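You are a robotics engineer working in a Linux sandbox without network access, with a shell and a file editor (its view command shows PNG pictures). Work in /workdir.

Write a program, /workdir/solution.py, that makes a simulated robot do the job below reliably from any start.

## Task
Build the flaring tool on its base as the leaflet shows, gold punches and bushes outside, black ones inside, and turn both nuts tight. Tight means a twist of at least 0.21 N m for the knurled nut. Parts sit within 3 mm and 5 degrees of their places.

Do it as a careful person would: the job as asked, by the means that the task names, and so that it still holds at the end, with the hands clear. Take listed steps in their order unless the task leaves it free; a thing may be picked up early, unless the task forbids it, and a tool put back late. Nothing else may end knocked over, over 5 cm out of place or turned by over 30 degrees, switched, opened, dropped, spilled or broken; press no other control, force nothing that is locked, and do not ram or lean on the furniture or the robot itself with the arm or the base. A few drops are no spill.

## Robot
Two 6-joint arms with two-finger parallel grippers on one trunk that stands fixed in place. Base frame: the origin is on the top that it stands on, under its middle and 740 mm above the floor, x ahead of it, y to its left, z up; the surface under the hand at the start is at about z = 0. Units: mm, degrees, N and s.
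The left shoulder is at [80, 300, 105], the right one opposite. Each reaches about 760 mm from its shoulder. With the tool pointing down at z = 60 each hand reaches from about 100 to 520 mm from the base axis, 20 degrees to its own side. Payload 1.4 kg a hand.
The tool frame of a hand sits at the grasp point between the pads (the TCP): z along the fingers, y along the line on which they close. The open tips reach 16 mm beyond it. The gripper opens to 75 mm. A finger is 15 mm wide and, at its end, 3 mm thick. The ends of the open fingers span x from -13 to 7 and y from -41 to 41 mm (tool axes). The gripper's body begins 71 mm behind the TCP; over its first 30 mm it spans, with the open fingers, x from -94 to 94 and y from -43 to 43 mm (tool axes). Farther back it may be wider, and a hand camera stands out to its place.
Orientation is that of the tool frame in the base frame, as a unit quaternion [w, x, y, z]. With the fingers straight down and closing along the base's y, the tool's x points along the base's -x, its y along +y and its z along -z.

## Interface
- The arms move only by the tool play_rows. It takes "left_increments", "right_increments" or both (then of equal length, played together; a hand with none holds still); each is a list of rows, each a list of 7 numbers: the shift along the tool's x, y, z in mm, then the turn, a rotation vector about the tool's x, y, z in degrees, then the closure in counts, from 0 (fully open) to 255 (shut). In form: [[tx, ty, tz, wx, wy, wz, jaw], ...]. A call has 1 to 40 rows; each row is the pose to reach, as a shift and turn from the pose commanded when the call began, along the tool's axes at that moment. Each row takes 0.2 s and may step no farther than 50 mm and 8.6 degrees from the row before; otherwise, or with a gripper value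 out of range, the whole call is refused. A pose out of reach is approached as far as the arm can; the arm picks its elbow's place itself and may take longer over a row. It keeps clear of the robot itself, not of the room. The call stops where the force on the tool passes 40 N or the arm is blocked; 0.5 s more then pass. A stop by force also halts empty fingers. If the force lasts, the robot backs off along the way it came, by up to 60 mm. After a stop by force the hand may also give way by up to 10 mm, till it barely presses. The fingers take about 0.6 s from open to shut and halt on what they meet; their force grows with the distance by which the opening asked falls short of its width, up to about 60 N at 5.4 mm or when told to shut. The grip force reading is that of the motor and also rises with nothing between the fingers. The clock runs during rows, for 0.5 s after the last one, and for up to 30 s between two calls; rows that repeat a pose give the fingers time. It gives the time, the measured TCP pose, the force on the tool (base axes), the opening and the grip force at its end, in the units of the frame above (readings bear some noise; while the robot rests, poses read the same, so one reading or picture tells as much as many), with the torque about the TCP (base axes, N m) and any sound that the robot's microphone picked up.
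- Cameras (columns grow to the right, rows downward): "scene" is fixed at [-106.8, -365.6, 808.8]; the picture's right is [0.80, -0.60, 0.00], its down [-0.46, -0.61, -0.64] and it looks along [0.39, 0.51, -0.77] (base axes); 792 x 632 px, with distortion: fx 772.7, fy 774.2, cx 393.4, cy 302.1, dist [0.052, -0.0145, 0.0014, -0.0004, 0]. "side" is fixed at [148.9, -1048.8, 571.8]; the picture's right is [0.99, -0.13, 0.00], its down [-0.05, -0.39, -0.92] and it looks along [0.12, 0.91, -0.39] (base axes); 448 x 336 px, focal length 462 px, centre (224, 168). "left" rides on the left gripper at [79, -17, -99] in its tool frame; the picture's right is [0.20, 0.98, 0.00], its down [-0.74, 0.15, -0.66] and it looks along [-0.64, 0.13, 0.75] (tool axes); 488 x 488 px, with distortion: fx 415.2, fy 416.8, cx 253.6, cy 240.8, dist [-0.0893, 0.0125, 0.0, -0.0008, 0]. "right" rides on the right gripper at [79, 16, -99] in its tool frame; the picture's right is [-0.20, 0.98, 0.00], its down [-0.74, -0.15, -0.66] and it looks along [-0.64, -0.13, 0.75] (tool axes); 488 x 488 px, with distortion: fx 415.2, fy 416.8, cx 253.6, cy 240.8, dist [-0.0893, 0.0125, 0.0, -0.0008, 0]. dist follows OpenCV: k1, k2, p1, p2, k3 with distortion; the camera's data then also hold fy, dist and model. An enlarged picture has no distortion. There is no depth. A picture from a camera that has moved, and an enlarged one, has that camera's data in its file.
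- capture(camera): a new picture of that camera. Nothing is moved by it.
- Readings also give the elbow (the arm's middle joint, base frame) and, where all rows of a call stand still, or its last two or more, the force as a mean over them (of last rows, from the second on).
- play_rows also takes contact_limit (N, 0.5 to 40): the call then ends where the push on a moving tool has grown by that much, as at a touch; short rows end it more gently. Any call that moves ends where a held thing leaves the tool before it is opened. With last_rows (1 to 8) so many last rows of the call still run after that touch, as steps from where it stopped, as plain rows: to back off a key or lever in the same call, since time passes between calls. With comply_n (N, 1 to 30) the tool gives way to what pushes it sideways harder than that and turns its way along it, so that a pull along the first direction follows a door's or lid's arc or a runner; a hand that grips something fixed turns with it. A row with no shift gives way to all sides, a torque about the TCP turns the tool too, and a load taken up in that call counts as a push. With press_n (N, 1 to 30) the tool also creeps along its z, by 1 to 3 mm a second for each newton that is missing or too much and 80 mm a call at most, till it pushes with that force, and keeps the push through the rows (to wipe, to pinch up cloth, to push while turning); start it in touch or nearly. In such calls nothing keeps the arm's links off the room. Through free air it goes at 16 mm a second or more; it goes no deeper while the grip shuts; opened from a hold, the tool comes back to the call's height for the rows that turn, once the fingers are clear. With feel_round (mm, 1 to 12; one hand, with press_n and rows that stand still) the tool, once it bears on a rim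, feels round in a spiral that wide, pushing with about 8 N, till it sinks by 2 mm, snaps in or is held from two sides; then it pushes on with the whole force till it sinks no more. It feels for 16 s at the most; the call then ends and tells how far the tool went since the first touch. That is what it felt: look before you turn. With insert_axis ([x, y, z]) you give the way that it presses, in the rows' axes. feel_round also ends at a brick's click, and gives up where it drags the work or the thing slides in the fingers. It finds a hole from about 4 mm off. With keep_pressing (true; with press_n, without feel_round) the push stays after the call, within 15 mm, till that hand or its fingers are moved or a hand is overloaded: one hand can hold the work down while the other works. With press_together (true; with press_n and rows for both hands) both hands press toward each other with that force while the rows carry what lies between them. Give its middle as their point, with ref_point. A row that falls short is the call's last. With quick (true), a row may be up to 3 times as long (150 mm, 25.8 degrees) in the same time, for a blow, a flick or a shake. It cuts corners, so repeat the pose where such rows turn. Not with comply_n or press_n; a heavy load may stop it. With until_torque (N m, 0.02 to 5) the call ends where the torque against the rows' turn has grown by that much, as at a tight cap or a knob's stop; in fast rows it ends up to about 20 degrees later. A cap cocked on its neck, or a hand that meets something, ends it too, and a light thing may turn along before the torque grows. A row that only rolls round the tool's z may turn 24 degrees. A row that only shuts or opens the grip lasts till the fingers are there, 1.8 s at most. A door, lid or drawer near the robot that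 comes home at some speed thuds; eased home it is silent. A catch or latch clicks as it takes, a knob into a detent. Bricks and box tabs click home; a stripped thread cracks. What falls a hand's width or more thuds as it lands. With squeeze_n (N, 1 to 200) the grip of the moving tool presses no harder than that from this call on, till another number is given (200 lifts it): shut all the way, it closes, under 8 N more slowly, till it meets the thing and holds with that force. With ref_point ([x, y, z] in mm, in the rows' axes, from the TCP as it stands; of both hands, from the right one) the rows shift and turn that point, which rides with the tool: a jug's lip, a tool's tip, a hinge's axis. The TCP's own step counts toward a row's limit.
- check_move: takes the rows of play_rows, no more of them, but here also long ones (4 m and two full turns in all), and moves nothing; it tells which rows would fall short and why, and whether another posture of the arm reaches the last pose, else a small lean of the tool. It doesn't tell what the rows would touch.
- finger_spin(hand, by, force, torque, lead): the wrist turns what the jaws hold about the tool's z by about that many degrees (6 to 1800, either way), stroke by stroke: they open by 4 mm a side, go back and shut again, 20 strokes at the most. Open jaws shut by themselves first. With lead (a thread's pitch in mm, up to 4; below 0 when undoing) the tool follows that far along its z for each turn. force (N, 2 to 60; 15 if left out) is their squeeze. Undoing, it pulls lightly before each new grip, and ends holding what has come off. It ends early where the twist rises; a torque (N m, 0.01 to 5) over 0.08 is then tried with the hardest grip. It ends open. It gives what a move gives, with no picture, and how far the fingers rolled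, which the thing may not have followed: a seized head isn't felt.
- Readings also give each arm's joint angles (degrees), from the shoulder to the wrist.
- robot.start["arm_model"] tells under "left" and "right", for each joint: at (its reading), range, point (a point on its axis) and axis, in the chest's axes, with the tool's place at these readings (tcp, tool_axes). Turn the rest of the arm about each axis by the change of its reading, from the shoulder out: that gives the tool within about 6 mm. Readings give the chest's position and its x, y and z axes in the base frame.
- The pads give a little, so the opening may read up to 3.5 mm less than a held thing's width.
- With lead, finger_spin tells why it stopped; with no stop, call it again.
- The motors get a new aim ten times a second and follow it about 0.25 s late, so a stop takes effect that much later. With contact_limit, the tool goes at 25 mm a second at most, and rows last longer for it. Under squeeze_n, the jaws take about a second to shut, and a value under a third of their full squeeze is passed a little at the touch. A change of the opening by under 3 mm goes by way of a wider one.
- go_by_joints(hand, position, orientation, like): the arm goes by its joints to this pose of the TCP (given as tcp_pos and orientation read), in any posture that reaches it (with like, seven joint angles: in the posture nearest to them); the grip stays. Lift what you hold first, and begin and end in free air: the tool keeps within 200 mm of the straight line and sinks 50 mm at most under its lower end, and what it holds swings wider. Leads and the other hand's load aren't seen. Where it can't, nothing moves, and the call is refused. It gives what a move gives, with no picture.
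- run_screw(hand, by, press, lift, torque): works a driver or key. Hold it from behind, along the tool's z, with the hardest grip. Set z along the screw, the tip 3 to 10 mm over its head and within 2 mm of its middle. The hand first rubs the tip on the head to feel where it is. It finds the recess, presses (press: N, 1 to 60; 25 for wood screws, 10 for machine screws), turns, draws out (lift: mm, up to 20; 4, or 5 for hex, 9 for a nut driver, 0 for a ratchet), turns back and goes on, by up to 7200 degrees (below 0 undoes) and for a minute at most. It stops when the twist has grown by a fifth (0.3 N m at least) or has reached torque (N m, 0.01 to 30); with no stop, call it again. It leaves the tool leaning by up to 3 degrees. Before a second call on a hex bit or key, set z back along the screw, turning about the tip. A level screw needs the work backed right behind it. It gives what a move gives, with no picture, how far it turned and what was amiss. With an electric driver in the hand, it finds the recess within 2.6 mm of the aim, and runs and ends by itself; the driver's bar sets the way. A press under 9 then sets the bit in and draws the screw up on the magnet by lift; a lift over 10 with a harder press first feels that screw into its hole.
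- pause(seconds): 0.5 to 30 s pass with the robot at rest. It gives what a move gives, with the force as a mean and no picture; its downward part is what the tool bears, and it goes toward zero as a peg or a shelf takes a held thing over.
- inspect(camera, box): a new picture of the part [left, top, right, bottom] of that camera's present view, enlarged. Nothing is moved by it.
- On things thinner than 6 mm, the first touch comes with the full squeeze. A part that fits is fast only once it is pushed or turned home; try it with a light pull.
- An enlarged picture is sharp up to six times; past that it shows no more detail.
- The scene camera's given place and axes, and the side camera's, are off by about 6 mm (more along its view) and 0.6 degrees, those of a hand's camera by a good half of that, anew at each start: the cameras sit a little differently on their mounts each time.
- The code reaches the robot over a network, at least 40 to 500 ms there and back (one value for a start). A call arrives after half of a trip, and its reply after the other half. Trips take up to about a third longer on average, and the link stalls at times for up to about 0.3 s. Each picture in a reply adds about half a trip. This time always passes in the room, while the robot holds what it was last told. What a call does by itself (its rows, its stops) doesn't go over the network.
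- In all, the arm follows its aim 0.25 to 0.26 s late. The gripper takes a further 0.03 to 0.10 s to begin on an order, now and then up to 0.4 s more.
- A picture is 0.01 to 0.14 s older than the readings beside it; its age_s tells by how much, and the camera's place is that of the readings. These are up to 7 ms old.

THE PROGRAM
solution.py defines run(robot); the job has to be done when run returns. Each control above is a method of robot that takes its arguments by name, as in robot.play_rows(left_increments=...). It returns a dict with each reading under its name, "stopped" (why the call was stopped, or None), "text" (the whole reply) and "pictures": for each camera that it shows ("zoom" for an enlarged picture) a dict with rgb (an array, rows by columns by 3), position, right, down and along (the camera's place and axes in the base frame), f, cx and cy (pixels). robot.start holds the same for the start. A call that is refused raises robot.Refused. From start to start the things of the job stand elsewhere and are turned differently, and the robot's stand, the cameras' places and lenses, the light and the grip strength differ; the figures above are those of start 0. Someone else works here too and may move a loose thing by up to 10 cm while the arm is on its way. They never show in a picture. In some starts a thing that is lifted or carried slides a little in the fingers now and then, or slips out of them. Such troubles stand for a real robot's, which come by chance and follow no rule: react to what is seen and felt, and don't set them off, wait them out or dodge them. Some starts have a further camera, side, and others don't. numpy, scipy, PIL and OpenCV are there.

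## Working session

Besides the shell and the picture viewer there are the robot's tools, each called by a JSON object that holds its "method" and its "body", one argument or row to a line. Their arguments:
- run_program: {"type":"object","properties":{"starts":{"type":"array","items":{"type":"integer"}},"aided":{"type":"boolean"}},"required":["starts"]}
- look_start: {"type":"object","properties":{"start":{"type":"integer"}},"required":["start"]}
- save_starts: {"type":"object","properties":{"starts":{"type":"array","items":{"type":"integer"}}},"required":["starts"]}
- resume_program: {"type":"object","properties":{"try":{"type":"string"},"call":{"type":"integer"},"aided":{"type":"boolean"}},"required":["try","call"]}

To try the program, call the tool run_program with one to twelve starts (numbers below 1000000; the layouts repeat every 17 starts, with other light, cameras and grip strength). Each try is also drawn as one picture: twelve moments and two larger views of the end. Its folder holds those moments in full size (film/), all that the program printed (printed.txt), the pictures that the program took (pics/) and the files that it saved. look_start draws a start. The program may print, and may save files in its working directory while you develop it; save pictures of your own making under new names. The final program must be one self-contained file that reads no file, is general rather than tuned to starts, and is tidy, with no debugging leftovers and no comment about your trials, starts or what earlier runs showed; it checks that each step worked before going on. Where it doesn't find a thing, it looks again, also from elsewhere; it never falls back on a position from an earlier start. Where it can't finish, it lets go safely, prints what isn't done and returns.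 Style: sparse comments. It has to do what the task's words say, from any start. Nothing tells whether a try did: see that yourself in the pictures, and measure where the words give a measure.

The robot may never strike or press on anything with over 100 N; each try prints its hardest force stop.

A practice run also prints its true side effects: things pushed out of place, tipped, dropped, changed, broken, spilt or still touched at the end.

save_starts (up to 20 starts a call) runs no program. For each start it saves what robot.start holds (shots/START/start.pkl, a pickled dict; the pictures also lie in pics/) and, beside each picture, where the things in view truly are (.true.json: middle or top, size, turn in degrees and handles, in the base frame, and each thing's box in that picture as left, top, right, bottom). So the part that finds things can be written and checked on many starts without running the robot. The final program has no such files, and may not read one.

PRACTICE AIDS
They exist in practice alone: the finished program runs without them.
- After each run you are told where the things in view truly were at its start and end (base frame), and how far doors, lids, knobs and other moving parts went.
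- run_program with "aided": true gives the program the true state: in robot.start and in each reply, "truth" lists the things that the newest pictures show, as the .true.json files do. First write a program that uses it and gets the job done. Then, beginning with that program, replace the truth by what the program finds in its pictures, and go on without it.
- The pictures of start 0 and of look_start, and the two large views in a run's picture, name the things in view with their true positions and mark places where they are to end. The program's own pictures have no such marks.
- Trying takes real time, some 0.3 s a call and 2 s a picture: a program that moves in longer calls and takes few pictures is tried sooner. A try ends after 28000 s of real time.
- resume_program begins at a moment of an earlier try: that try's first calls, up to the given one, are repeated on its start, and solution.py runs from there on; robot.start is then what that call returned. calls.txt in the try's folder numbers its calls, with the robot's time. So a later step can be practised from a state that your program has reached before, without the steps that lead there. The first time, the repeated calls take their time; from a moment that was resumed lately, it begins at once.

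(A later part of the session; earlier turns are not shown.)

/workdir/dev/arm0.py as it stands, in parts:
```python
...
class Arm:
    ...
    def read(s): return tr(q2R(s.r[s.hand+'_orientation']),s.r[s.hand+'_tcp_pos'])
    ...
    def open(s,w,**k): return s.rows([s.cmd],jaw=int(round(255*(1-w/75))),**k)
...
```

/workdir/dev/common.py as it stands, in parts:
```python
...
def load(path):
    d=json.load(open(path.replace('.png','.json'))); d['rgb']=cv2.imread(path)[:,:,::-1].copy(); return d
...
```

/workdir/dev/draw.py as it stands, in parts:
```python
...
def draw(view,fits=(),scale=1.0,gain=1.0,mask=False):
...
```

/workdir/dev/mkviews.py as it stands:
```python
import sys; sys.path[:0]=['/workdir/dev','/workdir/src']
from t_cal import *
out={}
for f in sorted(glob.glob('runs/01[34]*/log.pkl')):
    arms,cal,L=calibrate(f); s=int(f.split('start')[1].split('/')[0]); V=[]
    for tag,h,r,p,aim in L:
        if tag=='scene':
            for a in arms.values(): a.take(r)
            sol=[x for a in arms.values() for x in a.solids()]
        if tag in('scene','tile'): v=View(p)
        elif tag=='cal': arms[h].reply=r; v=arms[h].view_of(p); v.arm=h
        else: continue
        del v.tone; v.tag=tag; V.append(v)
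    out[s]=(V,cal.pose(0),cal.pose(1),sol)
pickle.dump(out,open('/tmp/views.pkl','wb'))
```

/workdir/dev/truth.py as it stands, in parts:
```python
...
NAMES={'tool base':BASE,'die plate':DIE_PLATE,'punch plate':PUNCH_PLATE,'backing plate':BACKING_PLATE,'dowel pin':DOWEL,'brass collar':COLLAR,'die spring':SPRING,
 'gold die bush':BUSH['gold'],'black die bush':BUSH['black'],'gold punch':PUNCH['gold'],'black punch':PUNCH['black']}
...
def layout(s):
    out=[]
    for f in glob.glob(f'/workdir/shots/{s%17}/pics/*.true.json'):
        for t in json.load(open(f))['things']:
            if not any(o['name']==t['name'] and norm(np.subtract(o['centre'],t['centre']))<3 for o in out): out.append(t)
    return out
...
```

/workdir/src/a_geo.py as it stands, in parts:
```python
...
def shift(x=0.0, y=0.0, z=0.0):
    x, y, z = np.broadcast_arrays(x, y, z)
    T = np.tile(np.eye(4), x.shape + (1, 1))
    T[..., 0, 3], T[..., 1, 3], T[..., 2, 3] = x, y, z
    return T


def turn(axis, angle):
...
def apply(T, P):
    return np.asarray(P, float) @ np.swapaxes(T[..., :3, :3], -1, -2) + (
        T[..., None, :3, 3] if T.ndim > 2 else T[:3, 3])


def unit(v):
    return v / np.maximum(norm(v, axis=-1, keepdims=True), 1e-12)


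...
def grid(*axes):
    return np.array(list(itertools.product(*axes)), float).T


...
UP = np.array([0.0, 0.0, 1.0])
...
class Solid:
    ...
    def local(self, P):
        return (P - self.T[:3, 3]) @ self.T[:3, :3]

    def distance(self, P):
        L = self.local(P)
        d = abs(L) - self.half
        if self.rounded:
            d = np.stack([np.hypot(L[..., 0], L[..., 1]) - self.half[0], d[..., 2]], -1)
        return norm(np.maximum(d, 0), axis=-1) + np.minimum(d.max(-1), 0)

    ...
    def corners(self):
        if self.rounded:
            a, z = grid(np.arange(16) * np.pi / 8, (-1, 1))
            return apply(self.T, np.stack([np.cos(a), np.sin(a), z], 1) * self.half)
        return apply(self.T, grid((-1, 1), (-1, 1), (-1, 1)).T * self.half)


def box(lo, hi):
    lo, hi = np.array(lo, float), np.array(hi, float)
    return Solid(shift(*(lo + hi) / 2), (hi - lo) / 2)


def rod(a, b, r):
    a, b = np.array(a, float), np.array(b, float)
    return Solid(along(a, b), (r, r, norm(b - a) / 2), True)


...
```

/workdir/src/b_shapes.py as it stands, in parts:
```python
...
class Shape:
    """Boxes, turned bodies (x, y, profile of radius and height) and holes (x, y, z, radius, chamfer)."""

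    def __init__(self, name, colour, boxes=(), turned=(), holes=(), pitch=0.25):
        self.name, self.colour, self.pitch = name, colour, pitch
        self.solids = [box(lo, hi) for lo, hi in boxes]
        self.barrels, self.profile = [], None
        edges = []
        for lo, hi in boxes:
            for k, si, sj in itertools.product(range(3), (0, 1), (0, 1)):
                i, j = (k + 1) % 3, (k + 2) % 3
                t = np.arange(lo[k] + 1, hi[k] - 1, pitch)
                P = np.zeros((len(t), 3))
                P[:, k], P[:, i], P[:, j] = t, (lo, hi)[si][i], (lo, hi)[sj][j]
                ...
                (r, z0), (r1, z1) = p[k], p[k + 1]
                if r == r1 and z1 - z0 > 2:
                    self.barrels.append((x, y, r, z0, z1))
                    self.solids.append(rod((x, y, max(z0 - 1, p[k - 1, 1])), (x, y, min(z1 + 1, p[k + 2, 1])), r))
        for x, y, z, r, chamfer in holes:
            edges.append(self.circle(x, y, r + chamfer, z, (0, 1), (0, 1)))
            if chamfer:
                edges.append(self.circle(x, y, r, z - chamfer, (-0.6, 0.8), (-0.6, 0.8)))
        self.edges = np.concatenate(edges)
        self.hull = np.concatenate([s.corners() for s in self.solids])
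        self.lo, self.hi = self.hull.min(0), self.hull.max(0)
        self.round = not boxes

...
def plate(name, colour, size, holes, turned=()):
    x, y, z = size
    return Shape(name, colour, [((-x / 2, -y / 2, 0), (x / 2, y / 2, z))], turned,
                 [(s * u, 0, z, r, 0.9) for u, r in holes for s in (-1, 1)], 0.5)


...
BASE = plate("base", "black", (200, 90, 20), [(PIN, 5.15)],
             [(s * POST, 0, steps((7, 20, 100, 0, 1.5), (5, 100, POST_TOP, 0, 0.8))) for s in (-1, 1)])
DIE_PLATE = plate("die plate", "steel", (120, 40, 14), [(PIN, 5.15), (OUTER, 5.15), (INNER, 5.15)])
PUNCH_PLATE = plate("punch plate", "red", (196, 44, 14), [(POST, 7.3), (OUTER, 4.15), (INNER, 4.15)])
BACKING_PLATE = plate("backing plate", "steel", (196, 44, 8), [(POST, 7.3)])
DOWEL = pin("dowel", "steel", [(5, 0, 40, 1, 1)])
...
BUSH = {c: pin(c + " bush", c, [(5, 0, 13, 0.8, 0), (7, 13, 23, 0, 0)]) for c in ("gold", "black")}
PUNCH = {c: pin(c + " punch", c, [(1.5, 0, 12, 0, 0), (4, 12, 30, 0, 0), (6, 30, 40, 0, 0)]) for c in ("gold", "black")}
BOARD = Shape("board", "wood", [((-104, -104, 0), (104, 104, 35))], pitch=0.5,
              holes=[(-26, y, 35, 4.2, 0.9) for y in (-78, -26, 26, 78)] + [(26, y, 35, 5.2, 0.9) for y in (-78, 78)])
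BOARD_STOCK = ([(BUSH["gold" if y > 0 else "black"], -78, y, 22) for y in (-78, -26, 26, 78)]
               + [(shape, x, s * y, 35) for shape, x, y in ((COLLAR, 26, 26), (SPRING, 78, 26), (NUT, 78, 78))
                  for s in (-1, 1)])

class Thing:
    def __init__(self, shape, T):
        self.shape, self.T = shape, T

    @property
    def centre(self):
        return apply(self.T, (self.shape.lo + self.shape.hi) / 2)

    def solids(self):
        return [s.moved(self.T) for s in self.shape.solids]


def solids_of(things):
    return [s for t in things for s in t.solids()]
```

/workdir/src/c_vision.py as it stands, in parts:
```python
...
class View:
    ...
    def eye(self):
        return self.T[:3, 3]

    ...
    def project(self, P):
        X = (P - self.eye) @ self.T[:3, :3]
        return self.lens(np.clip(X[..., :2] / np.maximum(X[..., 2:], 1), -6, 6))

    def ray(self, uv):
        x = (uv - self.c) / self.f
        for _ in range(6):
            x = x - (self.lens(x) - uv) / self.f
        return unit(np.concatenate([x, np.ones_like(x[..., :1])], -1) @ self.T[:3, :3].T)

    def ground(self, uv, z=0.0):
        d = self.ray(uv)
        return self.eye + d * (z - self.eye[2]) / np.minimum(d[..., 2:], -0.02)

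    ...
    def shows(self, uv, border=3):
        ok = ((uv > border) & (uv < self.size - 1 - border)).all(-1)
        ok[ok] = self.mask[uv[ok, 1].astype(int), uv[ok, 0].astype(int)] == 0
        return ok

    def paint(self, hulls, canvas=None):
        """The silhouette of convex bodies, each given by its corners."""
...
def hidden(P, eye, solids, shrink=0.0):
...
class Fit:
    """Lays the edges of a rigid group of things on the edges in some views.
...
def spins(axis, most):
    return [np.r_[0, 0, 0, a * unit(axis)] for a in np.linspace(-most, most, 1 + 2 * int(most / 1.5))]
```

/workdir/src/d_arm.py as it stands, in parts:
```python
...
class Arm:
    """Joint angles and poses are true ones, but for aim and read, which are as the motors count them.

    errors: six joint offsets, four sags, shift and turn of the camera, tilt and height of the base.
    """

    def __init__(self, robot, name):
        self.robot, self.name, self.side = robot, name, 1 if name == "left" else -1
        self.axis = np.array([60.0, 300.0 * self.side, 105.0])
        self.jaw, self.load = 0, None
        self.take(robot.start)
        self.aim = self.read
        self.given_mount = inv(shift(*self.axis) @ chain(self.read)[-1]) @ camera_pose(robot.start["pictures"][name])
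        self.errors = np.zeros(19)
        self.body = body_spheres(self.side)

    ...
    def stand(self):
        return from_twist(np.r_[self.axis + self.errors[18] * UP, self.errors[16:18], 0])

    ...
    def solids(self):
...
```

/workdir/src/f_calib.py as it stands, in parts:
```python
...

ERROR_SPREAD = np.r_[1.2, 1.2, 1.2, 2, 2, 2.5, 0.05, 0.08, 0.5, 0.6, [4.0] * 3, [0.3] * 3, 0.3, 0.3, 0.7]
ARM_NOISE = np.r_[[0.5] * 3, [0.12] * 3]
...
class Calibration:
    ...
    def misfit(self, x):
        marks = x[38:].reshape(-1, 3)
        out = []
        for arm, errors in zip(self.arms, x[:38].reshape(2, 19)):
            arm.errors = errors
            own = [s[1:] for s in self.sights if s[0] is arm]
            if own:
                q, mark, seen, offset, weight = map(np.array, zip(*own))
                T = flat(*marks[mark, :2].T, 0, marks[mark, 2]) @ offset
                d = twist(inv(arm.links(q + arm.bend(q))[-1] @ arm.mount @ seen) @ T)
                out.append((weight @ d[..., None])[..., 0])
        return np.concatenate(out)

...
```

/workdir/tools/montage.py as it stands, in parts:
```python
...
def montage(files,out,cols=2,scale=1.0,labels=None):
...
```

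View /workdir/viz/m1.png

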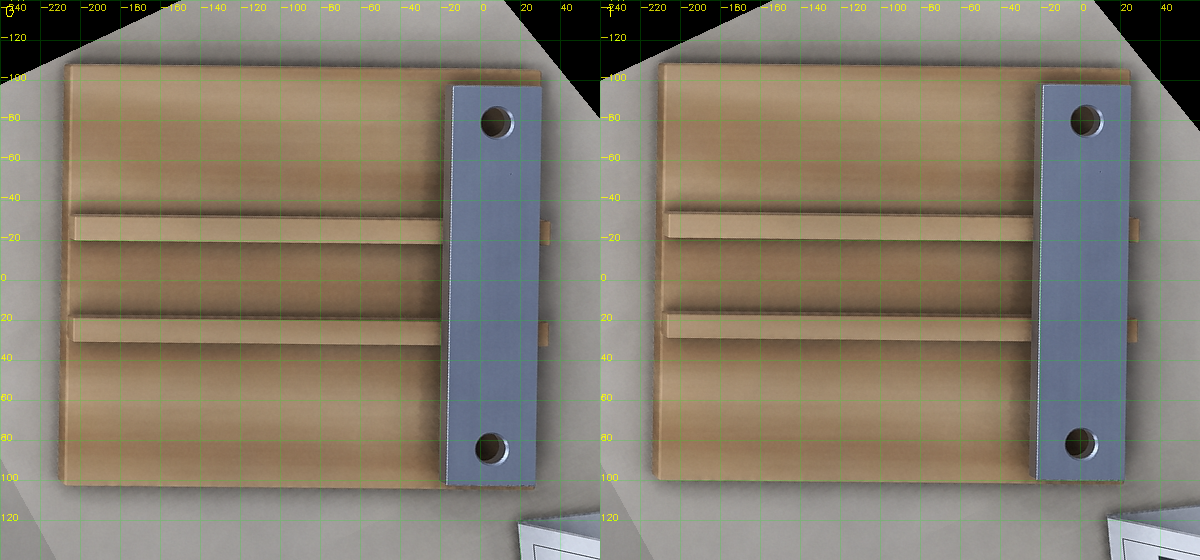

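View /workdir/viz/m2.png

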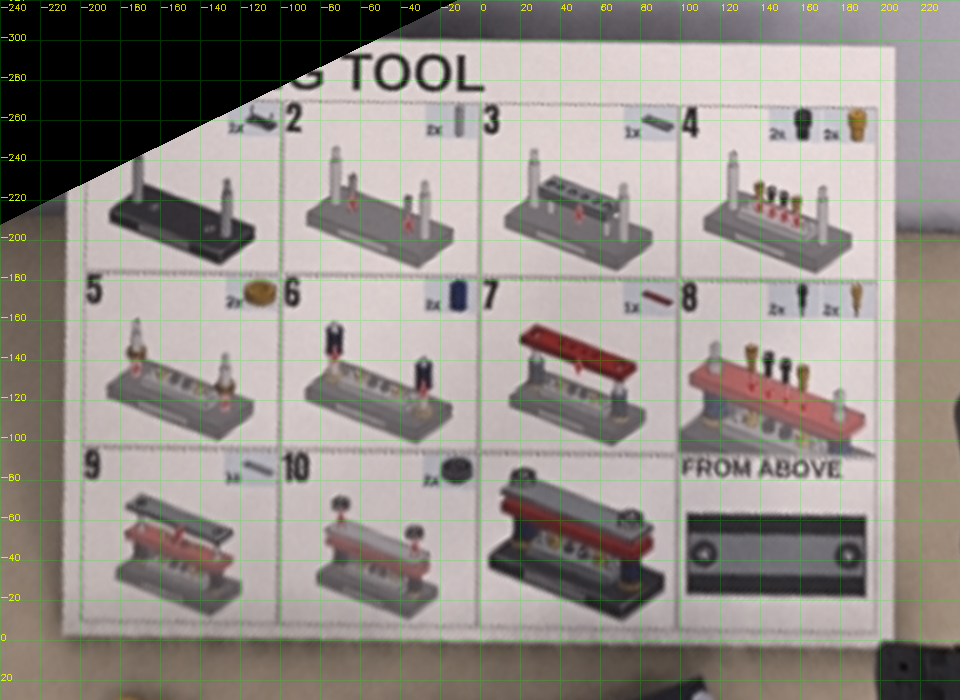

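```bash
cd /workdir/src; python - <<'E'
s=open('b_shapes.py').read()
s=s.replace('''    """Boxes, turned bodies (x, y, profile of radius and height) and holes (x, y, z, radius, chamfer)."""

    def __init__(self, name, colour, boxes=(), turned=(), holes=(), pitch=0.25):
        self.name, self.colour, self.pitch = name, colour, pitch
''','''    """Boxes, turned bodies (x, y, profile of radius and height), holes (x, y, z, radius, chamfer), printed lines."""

    def __init__(self, name, colour, boxes=(), turned=(), holes=(), lines=(), pitch=0.25):
        self.name, self.colour, self.pitch = name, colour, pitch
''')
s=s.replace('''        self.edges = np.concatenate(edges)''','''        for a, b in np.array(lines, float):
            P = np.linspace(a, b, int(norm(b - a) / pitch))
            edges.append(np.stack(np.broadcast_arrays(P, unit(b - a), UP, UP), 1))
        self.edges = np.concatenate(edges)''')
s=s.replace("for u, r in holes for s in (-1, 1)], 0.5)","for u, r in holes for s in (-1, 1)], pitch=0.5)")
s=s.replace('''

class Thing:''','''RACK = Shape("rack", "wood", [((-118, -105, 0), (118, 105, 11))] + [((-118, y - 6, 11), (118, y + 6, 22)) for y in (-25, 25)],
             pitch=0.5)
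LEAFLET = Shape("leaflet", "paper", [((0, -209, -2), (298, 209, 0))], pitch=1.0,
                lines=[((8, y, 0), (268, y, 0)) for y in (-199, -100, 0, 100, 199)]
                + [((x, -199, 0), (x, 199, 0)) for x in (8, 95, 182, 268)])
LEAFLET_SLANT = turn(1, -60.5)


class Thing:''')
open('b_shapes.py','w').write(s)
s=open('f_calib.py').read()
s=s.replace("[0.3] * 3, 0.3, 0.3, 0.7]","[0.3] * 3, 0.35, 0.35, 2, 2, 0.7]").replace("np.zeros(19)","np.zeros(21)").replace("x[38:]","x[42:]").replace("x[:38].reshape(2, 19)","x[:42].reshape(2, 21)")
open('f_calib.py','w').write(s)
s=open('d_arm.py').read()
s=s.replace("np.zeros(19)","np.zeros(21)").replace("self.axis + self.errors[18] * UP,","self.axis + self.errors[18:],").replace("tilt and height of the base","tilt and shift of the base")
open('d_arm.py','w').write(s)
E
cat > g_find.py <<'E'
from f_calib import *


# ---------------------------------------------------------------- finding things

def colour_map(view, colour):
    """Where the picture has this colour, judged against the table's colour in the same camera."""
    if not hasattr(view, "shades"):
        c = np.log((cv2.GaussianBlur(view.rgb.astype(np.float32), (0, 0), 0.9) + 4) / (view.white + 4))
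        view.shades = c.mean(2), c[..., 0] - c[..., 1], c[..., 1] - c[..., 2]
    light, red, yellow = view.shades
    if colour == "gold":
        return (yellow > 0.36) & (red > -0.1) & (red < 0.45)
    if colour == "red":
        return (red > 0.28) & (yellow < 0.1)
    if colour == "blue":
        return (yellow < -0.36) & (red + yellow < -0.6) & (light > -1.1)
    if colour == "black":
        return (light < -0.72) & (yellow < 0.12) & (red < 0.2) & (red + yellow > -0.75)
    if colour == "wood":
        return (red > 0.07) & (red < 0.3) & (yellow > 0.08) & (yellow < 0.45)
    if colour == "steel":
        return (red + 1.5 * yellow - 0.2 * np.maximum(light, 0) < -0.2) & (light > -0.65) & (red + yellow > -0.6)
    table = (abs(red) < 0.09) & (yellow < 0.1) & (yellow - 0.3 * np.maximum(light, 0) > -0.11) & (light > -0.7)
    return table if colour == "table" else ~table & ~colour_map(view, "wood")


def sample(view, image, P):
    """1 where a point falls on the image's set pixels, -1 where not, 0 where it cannot be seen."""
    uv = view.project(P)
    ok = view.shows(uv, 1)
    out = np.zeros(ok.shape, np.float32)
    u, v = np.round(uv[ok]).astype(int).T
    out[ok] = image[v, u] * 2.0 - 1
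    return out


def colour_share(views, thing, others=()):
    """How much of what can be seen of a thing has its colour."""
    right = total = 0
    for view in views:
        hulls = [s.corners() for s in thing.solids()]
        if thing.shape is DOWEL and abs(thing.T[2, 2]) > 0.8:
            hulls = [H[H[:, 2] > thing.centre[2]] for H in hulls]
        v, u = np.nonzero(view.paint(hulls) > view.mask)
        pick = slice(None, None, len(u) // 300 + 1)
        u, v = u[pick], v[pick]
        P = view.eye + view.ray(np.stack([u, v], 1)) * (norm(thing.centre - view.eye) - thing.shape.hi[1])
        seen = colour_map(view, thing.shape.colour)[v, u][~hidden(P, view.eye, others)]
        right, total = right + seen.sum(), total + len(seen)
    return right / max(total, 1)


def slab_guesses(view, shape, z, area, count=3):
    """The level poses, with the underside at z, at which a big thing's top best covers its colour."""
    lo, hi = shape.solids[0].corners().min(0), shape.solids[0].corners().max(0)
    x, y = grid(np.linspace(lo[0] + 5, hi[0] - 5, 10), np.linspace(lo[1] + 5, hi[1] - 5, 5))
    inner = np.stack([x, y, np.full_like(x, hi[2])], 1)
    rim = (abs(x - x.mean()) > np.ptp(x) / 2.01, abs(y) > np.ptp(y) / 2.01)
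    outer = np.concatenate([inner[rim[k]] + 15 * np.sign(inner[rim[k]] - inner.mean(0)) * np.eye(3)[k] for k in (0, 1)])
    image = colour_map(view, shape.colour)
    step = hi[1] / 9 + 3
    x, y = grid(np.arange(area[0], area[1], step), np.arange(area[2], area[3], step))
    if shape is LEAFLET:
        outer = apply(inv(LEAFLET_SLANT), [(-14, y, 0) for y in np.linspace(-200, 200, 14)]
                      + [(x, y, 0) for x in (0, 15, 30) for y in (-240, 240)])
        turns, inner = turn(2, np.arange(-15, 16, 2.5)) @ LEAFLET_SLANT, inner[inner[:, 0] < 180]
    else:
        near = cv2.dilate(image.astype(np.uint8), np.ones((7, 7)))
        ok = np.any([sample(view, near, np.stack([x + dx, y + dy, 0 * x + z + hi[2]], 1)) > 0
                     for dx, dy in ((0, 0), (12, 12), (-12, -12))], 0)
        x, y, turns = x[ok], y[ok], turn(2, np.arange(0, 90 if shape is BOARD else 180, 5))
    at = np.stack([x, y, 0 * x + z], 1)
    score = np.array([sample(view, image, at[:, None] + apply(R, inner)).mean(1)
                      - sample(view, image, at[:, None] + apply(R, outer)).mean(1) for R in turns])
    found = []
    while len(found) < count and score.size and score.max() > 0.5:
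        k, i = np.unravel_index(score.argmax(), score.shape)
        found.append(shift(*at[i]) @ turns[k])
        score[:, norm(at - at[i], axis=1) < 35] = -2
    return found


def floor_under(P, supports):
    z = np.zeros(P.shape[:-1])
    for s in supports:
        over = (abs(s.local(P))[..., :2] < s.half[:2]).all(-1)
        z = np.maximum(z, over * (s.T[2, 3] + s.half[2]))
    return z


def skin(shape, spacing):
    """Points on a shape's edges and barrels."""
    P = [shape.edges[::max(1, round(spacing / shape.pitch)), 0]]
    for x, y, r, z0, z1 in shape.barrels:
        a, z = grid(np.arange(8) * np.pi / 4, np.arange(z0, z1, spacing))
        P.append(np.stack([x + r * np.cos(a), y + r * np.sin(a), z], 1))
    return np.concatenate(P)


def height_above(shape, T, supports):
    P = apply(T, skin(shape, 3))
    return (P[..., 2] - floor_under(P, supports)).min(-1)


def resting_tilts(shape):
    if shape in PUNCH.values():
        return 83, 180
    if shape in BUSH.values():
        return 0, 82, 90, 180
    return 0, 90


def pin_guesses(view, shape, blob, corner, supports):
    """Poses of a turned part whose silhouette best matches a blob, with how well they do."""
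    v, u = np.nonzero(blob)
    uv = np.array([u.mean(), v.mean()]) + corner
    middle = (shape.lo + shape.hi) / 2
    levels = {0.0} | {round(float(s.T[2, 3] + s.half[2])) for s in supports
                      if floor_under(view.ground(uv, s.T[2, 3] + s.half[2] + 5), [s]) > 0}
    beside = supports and min(s.distance(view.ground(uv, 15)) for s in supports) < 22
    found = []
    for tilt in resting_tilts(shape) + ((35, 50, 65, 115, 135) if beside and shape.hi[2] > 20 else ()):
        turns = turn(2, np.arange(0, 360, 15) if tilt % 180 else [0]) @ turn(1, tilt)
        for R, level in itertools.product(turns, levels if tilt in resting_tilts(shape) else [0]):
            hulls = [apply(R, s.corners() - middle) for s in shape.solids]
            low = min(H[:, 2].min() for H in hulls)
            if shape is DOWEL and tilt == 0:
                hulls = [H[H[:, 2] > 0] for H in hulls]
            weight = [s.half[0] * s.half[2] for s in shape.solids]
            lump = np.average([H.mean(0) for H in hulls], 0, weight)
            centre = view.ground(uv, level - low + lump[2]) - lump
            canvas = np.zeros(blob.shape, np.uint8)
            for H in hulls:
                cv2.fillConvexPoly(canvas, cv2.convexHull(np.int32((view.project(H + centre) - corner) * 4)), 1, shift=2)
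            overlap = (canvas & blob).sum() / (canvas | blob).sum()
            found.append((overlap - 0.06 * (tilt not in resting_tilts(shape)), shift(*centre) @ R @ shift(*-middle)))
    found.sort(key=lambda f: -f[0])
    return [(overlap, T) for overlap, T in found[:8] if overlap > 0.3 and height_above(shape, T, supports) > -14][:3]


def blobs(view, colour, blank):
    """Patches of one colour, each as a cut-out mask, the cut-out's corner and its area in square mm."""
    image = np.uint8(colour_map(view, colour) & (blank == 0) & (view.mask == 0))
    image = cv2.morphologyEx(image, cv2.MORPH_CLOSE, np.ones((3, 3)))
    count, labels, stats, centres = cv2.connectedComponentsWithStats(image)
    for k in range(1, count):
        x, y, w, h, pixels = stats[k]
        scale = view.scale(view.ground(centres[k], 10))
        if pixels > 10 and 25 < pixels / scale ** 2 < 1800 and max(w, h) < 60 * scale:
            pad = int(20 * scale)
            blob = np.pad(np.uint8(labels[y:y + h, x:x + w] == k), pad)
            cv2.fillPoly(blob, cv2.findContours(blob, cv2.RETR_EXTERNAL, cv2.CHAIN_APPROX_NONE)[0], 1)
            yield blob, np.array([x - pad, y - pad]), view.ground(centres[k], 10)
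E
cat > ../dev/t_find.py <<'E'
import sys,time; sys.path[:0]=['/workdir/dev','/workdir/src']
from t_cal import *
from g_find import *
D=pickle.load(open('/tmp/views.pkl','rb'))
FIXED=[rod((0,0,0),(0,0,110),58),rod((0,0,60),(-170,0,560),30)]+[box((20,y-105,0),(100,y+105,5)) for y in (-300,300)]
AREA=(60,700,-650,700); ims=[]
for s,(V,B,A,sol) in D.items():
    lay=layout(s); t0=time.time()
    for v in V: v.tone=View({'f':1,'cx':0,'cy':0,'rgb':v.rgb},v.T).tone
    S=V[:10]
    for v in S: v.paint([x.corners() for x in sol+FIXED],v.mask)
    x,y=grid(np.arange(120,520,8),np.arange(-330,500,8)); uv=S[0].project(np.stack([x,y,0*x],1)); u,w=uv[S[0].shows(uv)].astype(int).T
    for v in S: v.white=np.median(S[0].rgb[w,u],0)
    fits=[]; print('start',s); things=[]
    for shape,z in ((LEAFLET,0),(BOARD,0),(BASE,0),(RACK,0),(PUNCH_PLATE,10),(BACKING_PLATE,22),(DIE_PLATE,6)):
        out=[]
        for T in slab_guesses(S[0],shape,z,(480,680,-350,400) if shape is LEAFLET else AREA):
            for R in turn(2,[0,90,180,270] if shape is BOARD else [0]):
                g=[Thing(shape,T@R)]+([Thing(sh,T@R@shift(x,y,z)) for sh,x,y,z in BOARD_STOCK] if shape is BOARD else [])
                f=Fit(S[:1],g,(12,12,6,.7,.7,3),solids_of(things),reach=5,search=16,tries=spins(UP,4.5)); out.append((round(f.support,2),f.count,round(colour_share(S[:1],Thing(shape,f.T)),2),f))
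        out.sort(key=lambda o:-o[0]); tr=[t for t in lay if NAMES[t['name']] is shape]
        print('  ',shape.name,[o[:3] for o in out[:3]],Thing(shape,out[0][3].T).centre.round() if out else None,tr[0]['centre'] if tr else '',round(time.time()-t0,1))
        if out: fits.append(out[0][3])
    im=draw(S[0],fits,mask=True); ims.append(im)
    if s==9:
        lab=np.zeros_like(im)
        for c,k in dict(table=(120,120,120),wood=(0,80,160),gold=(0,255,255),red=(0,0,255),blue=(255,0,0),black=(60,0,60),steel=(255,200,150)).items(): lab[colour_map(S[0],c)]=k
        ims.append(lab)
montage(ims,'viz/m1.png',3,0.66)
E
cd ..; python dev/mkviews.py | grep array; python dev/t_find.py
```

```text
   [array([1.5 , 1.07, 0.19]), array([3.16, 0.82, 0.49])]
   [array([0.9 , 1.37, 0.46]), array([4.3 , 2.09, 0.79])]
   [array([-11.25,  -0.55,  -0.32]), array([-11.5 ,   0.47,  -0.06])]
   [array([-0.82, -0.61, -0.41]), array([-1.03, -1.55, -0.64])]
   [array([-3.51,  0.59, -0.47]), array([-3.82,  0.51, -0.82])]
   [array([-0.58, -5.34, -0.8 ]), array([-4.31, -8.4 , -0.82])]
   [array([ 5.17, -2.73, -0.33]), array([ 4.2 , -1.65, -0.01])]
start 1
   leaflet [(np.float64(0.65), 719, np.float64(0.86)), (np.float64(0.61), 719, np.float64(0.96)), (np.float64(0.56), 719, np.float64(0.96))] [643. -35. 137.]  0.7
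   board [(np.float64(0.47), 443, np.float64(0.61)), (np.float64(0.46), 437, np.float64(0.84)), (np.float64(0.42), 437, np.float64(0.82))] [381. 190.  18.]  2.5
   base [(np.float64(0.82), 207, np.float64(0.86)), (np.float64(0.52), 207, np.float64(0.78)), (np.float64(0.45), 199, np.float64(0.76))] [ 455. -101.   57.] [467.0, -111.0, 58.0] 3.3
   rack [(np.float64(0.48), 355, np.float64(0.81)), (np.float64(0.4), 356, np.float64(0.72)), (np.float64(0.38), 356, np.float64(0.69))] [388. 143.  13.]  3.8
   punch plate [(np.float64(0.38), 76, np.float64(0.78)), (np.float64(0.28), 101, np.float64(0.49)), (np.float64(0.17), 117, np.float64(0.46))] [ 134. -400.   18.] [165.0, -409.0, 13.0] 4.2
   backing plate [(np.float64(0.88), 143, np.float64(0.86)), (np.float64(0.64), 143, np.float64(0.75)), (np.float64(0.59), 143, np.float64(0.79))] [ 382. -455.   25.] [393.0, -467.0, 26.0] 9.9
   die plate [(np.float64(0.62), 124, np.float64(0.86)), (np.float64(0.29), 142, np.float64(0.88)), (np.float64(0.28), 142, np.float64(0.86))] [ 589. -270.   14.] [336.0, -173.0, 7.0] 15.4
start 13
   leaflet [(np.float64(0.77), 566, np.float64(0.99)), (np.float64(0.6), 606, np.float64(0.83)), (np.float64(0.55), 553, np.float64(0.94))] [679. -83. 130.]  0.6
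   board [(np.float64(0.87), 572, np.float64(0.9)), (np.float64(0.53), 583, np.float64(0.89)), (np.float64(0.49), 575, np.float64(0.87))] [408. 186.  27.]  2.5
   base [(np.float64(0.89), 284, np.float64(0.87)), (np.float64(0.38), 285, np.float64(0.74)), (np.float64(0.25), 267, np.float64(0.76))] [ 529. -129.   61.] [514.0, -134.0, 58.0] 3.5
   rack [(np.float64(0.79), 438, np.float64(0.79)), (np.float64(0.68), 437, np.float64(0.75)), (np.float64(0.38), 475, np.float64(0.76))] [ 488. -459.   12.]  4.0
   punch plate [(np.float64(0.95), 195, np.float64(0.96)), (np.float64(0.62), 195, np.float64(0.87)), (np.float64(0.57), 195, np.float64(0.85))] [ 351. -174.   16.] [339.0, -180.0, 7.0] 4.6
   backing plate [(np.float64(0.8), 132, np.float64(0.87)), (np.float64(0.4), 112, np.float64(0.59)), (np.float64(0.33), 112, np.float64(0.54))] [ 573. -475.   26.] [558.0, -479.0, 26.0] 7.6
   die plate [(np.float64(0.78), 122, np.float64(0.91)), (np.float64(0.25), 134, np.float64(0.88)), (np.float64(0.23), 134, np.float64(0.8))] [ 330. -493.   13.] [316.0, -498.0, 15.0] 10.7
start 14
   leaflet [(np.float64(0.53), 839, np.float64(0.91)), (np.float64(0.46), 839, np.float64(0.96)), (np.float64(0.45), 703, np.float64(0.97))] [611.  54. 135.]  0.7
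   board [(np.float64(0.88), 499, np.float64(0.79)), (np.float64(0.85), 500, np.float64(0.82)), (np.float64(0.61), 516, np.float64(0.79))] [381. 257.  29.]  2.1
   base [(np.float64(0.89), 291, np.float64(0.92)), (np.float64(0.51), 255, np.float64(0.86)), (np.float64(0.48), 292, np.float64(0.83))] [226.  40.  65.] [225.0, 53.0, 58.0] 2.9
   rack [(np.float64(0.46), 405, np.float64(0.85)), (np.float64(0.38), 405, np.float64(0.73)), (np.float64(0.29), 407, np.float64(0.79))] [397. 277.  13.]  3.4
   punch plate [(np.float64(0.76), 157, np.float64(0.93)), (np.float64(0.49), 172, np.float64(0.72)), (np.float64(0.36), 154, np.float64(0.62))] [ 426. -337.   19.] [419.0, -324.0, 29.0] 3.9
   backing plate [(np.float64(0.75), 167, np.float64(0.91)), (np.float64(0.47), 143, np.float64(0.89)), (np.float64(0.47), 167, np.float64(0.76))] [ 499. -372.   28.] [499.0, -354.0, 26.0] 6.9
   die plate [(np.float64(0.35), 154, np.float64(0.95)), (np.float64(0.32), 154, np.float64(0.98)), (np.float64(0.28), 154, np.float64(0.96))] [ 497. -407.   13.] [214.0, -181.0, 7.0] 9.5
start 15
   leaflet [(np.float64(0.81), 739, np.float64(0.99)), (np.float64(0.65), 721, np.float64(0.99)), (np.float64(0.28), 762, np.float64(0.94))] [611. 161. 134.]  0.6
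   board [(np.float64(0.3), 667, np.float64(0.52)), (np.float64(0.29), 664, np.float64(0.52)), (np.float64(0.28), 663, np.float64(0.57))] [ 411. -186.   20.]  1.9
   base [(np.float64(0.86), 308, np.float64(0.88)), (np.float64(0.42), 308, np.float64(0.76)), (np.float64(0.4), 309, np.float64(0.78))] [455. 170.  60.] [455.0, 166.0, 58.0] 2.5
   rack [(np.float64(0.66), 520, np.float64(0.54)), (np.float64(0.58), 541, np.float64(0.53)), (np.float64(0.19), 567, np.float64(0.41))] [ 437. -180.    9.]  3.0
   punch plate [(np.float64(0.94), 212, np.float64(0.92)), (np.float64(0.62), 212, np.float64(0.84)), (np.float64(0.59), 212, np.float64(0.84))] [269.  95.  13.] [271.0, 93.0, 7.0] 3.5
   backing plate [(np.float64(0.83), 167, np.float64(0.92)), (np.float64(0.48), 161, np.float64(0.89)), (np.float64(0.32), 185, np.float64(0.52))] [ 518. -172.   25.] [519.0, -176.0, 26.0] 6.5
   die plate [(np.float64(0.85), 186, np.float64(0.91)), (np.float64(0.31), 169, np.float64(0.93)), (np.float64(0.3), 169, np.float64(0.9))] [159. -86.  12.] [160.0, -89.0, 7.0] 9.6
start 3
   leaflet [(np.float64(0.92), 719, np.float64(0.99)), (np.float64(0.66), 719, np.float64(0.91)), (np.float64(0.63), 715, np.float64(0.98))] [611. 134. 132.]  0.6
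   board [(np.float64(0.45), 434, np.float64(0.79)), (np.float64(0.4), 436, np.float64(0.75)), (np.float64(0.4), 446, np.float64(0.77))] [344. 429.  20.]  2.0
   base [(np.float64(0.88), 250, np.float64(0.84)), (np.float64(0.87), 250, np.float64(0.83)), (np.float64(0.45), 250, np.float64(0.72))] [442. 161.  52.] [436.0, 155.0, 58.0] 2.6
   rack [(np.float64(0.63), 422, np.float64(0.68)), (np.float64(0.51), 355, np.float64(0.78)), (np.float64(0.2), 438, np.float64(0.71))] [ 330. -169.    7.]  3.0
   punch plate [(np.float64(0.84), 180, np.float64(0.9)), (np.float64(0.62), 180, np.float64(0.82)), (np.float64(0.61), 176, np.float64(0.81))] [179.  69.  15.] [178.0, 71.0, 7.0] 3.5
   backing plate [(np.float64(0.76), 143, np.float64(0.86)), (np.float64(0.49), 143, np.float64(0.74)), (np.float64(0.44), 143, np.float64(0.78))] [ 460. -181.   25.] [459.0, -186.0, 26.0] 7.1
   die plate [(np.float64(0.28), 142, np.float64(0.95)), (np.float64(0.27), 142, np.float64(0.9)), (np.float64(0.23), 142, np.float64(0.89))] [ 467. -193.   12.] [190.0, -168.0, 7.0] 11.8
start 4
   leaflet [(np.float64(0.95), 659, np.float64(0.99)), (np.float64(0.75), 550, np.float64(0.8)), (np.float64(0.74), 610, np.float64(0.85))] [657. -99. 136.]  0.9
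   board [(np.float64(0.92), 532, np.float64(0.87)), (np.float64(0.66), 530, np.float64(0.89)), (np.float64(0.66), 536, np.float64(0.86))] [321. 126.  15.]  3.1
   base [(np.float64(0.85), 233, np.float64(0.88)), (np.float64(0.59), 233, np.float64(0.87)), (np.float64(0.43), 231, np.float64(0.8))] [ 435. -175.   55.] [433.0, -166.0, 58.0] 4.1
   rack [(np.float64(0.46), 438, np.float64(0.8)), (np.float64(0.38), 438, np.float64(0.67)), (np.float64(0.38), 438, np.float64(0.71))] [323. 131.  15.]  4.7
   punch plate [(np.float64(0.8), 134, np.float64(0.94)), (np.float64(0.58), 157, np.float64(0.81)), (np.float64(0.51), 172, np.float64(0.62))] [ 282. -435.   17.] [278.0, -426.0, 19.0] 5.5
   backing plate [(np.float64(0.8), 143, np.float64(0.89)), (np.float64(0.58), 143, np.float64(0.83)), (np.float64(0.48), 143, np.float64(0.81))] [ 417. -386.   25.] [414.0, -377.0, 26.0] 8.6
   die plate [(np.float64(0.8), 134, np.float64(0.92)), (np.float64(0.37), 142, np.float64(0.86)), (np.float64(0.3), 142, np.float64(0.96))] [ 191. -265.   12.] [189.0, -256.0, 13.0] 12.1
start 9
   leaflet [(np.float64(0.45), 562, np.float64(0.89)), (np.float64(0.43), 577, np.float64(0.84)), (np.float64(0.32), 577, np.float64(0.86))] [628. 277. 129.]  0.9
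   board [(np.float64(0.53), 464, np.float64(0.76)), (np.float64(0.47), 447, np.float64(0.79)), (np.float64(0.38), 458, np.float64(0.74))] [347. 422.  26.]  3.0
   base [(np.float64(0.87), 264, np.float64(0.77)), (np.float64(0.85), 261, np.float64(0.79)), (np.float64(0.31), 264, np.float64(0.65))] [394. 209.  64.] [387.0, 209.0, 58.0] 3.9
   rack [(np.float64(0.37), 378, np.float64(0.81)), (np.float64(0.31), 378, np.float64(0.79)), (np.float64(0.29), 403, np.float64(0.55))] [349. 449.  16.]  4.4
   punch plate [(np.float64(0.29), 103, np.float64(0.69)), (np.float64(0.29), 169, np.float64(0.37)), (np.float64(0.24), 134, np.float64(0.5))] [ 251. -248.   18.] [230.0, -228.0, 16.0] 4.9
   backing plate [(np.float64(0.63), 121, np.float64(0.97)), (np.float64(0.5), 109, np.float64(0.7)), (np.float64(0.33), 153, np.float64(0.54))] [550. 255.  25.] [458.0, -185.0, 26.0] 8.0
   die plate [(np.float64(0.91), 169, np.float64(0.88)), (np.float64(0.49), 119, np.float64(0.84)), (np.float64(0.3), 113, np.float64(0.84))] [246.  69.  13.] [240.0, 70.0, 7.0] 11.4
```

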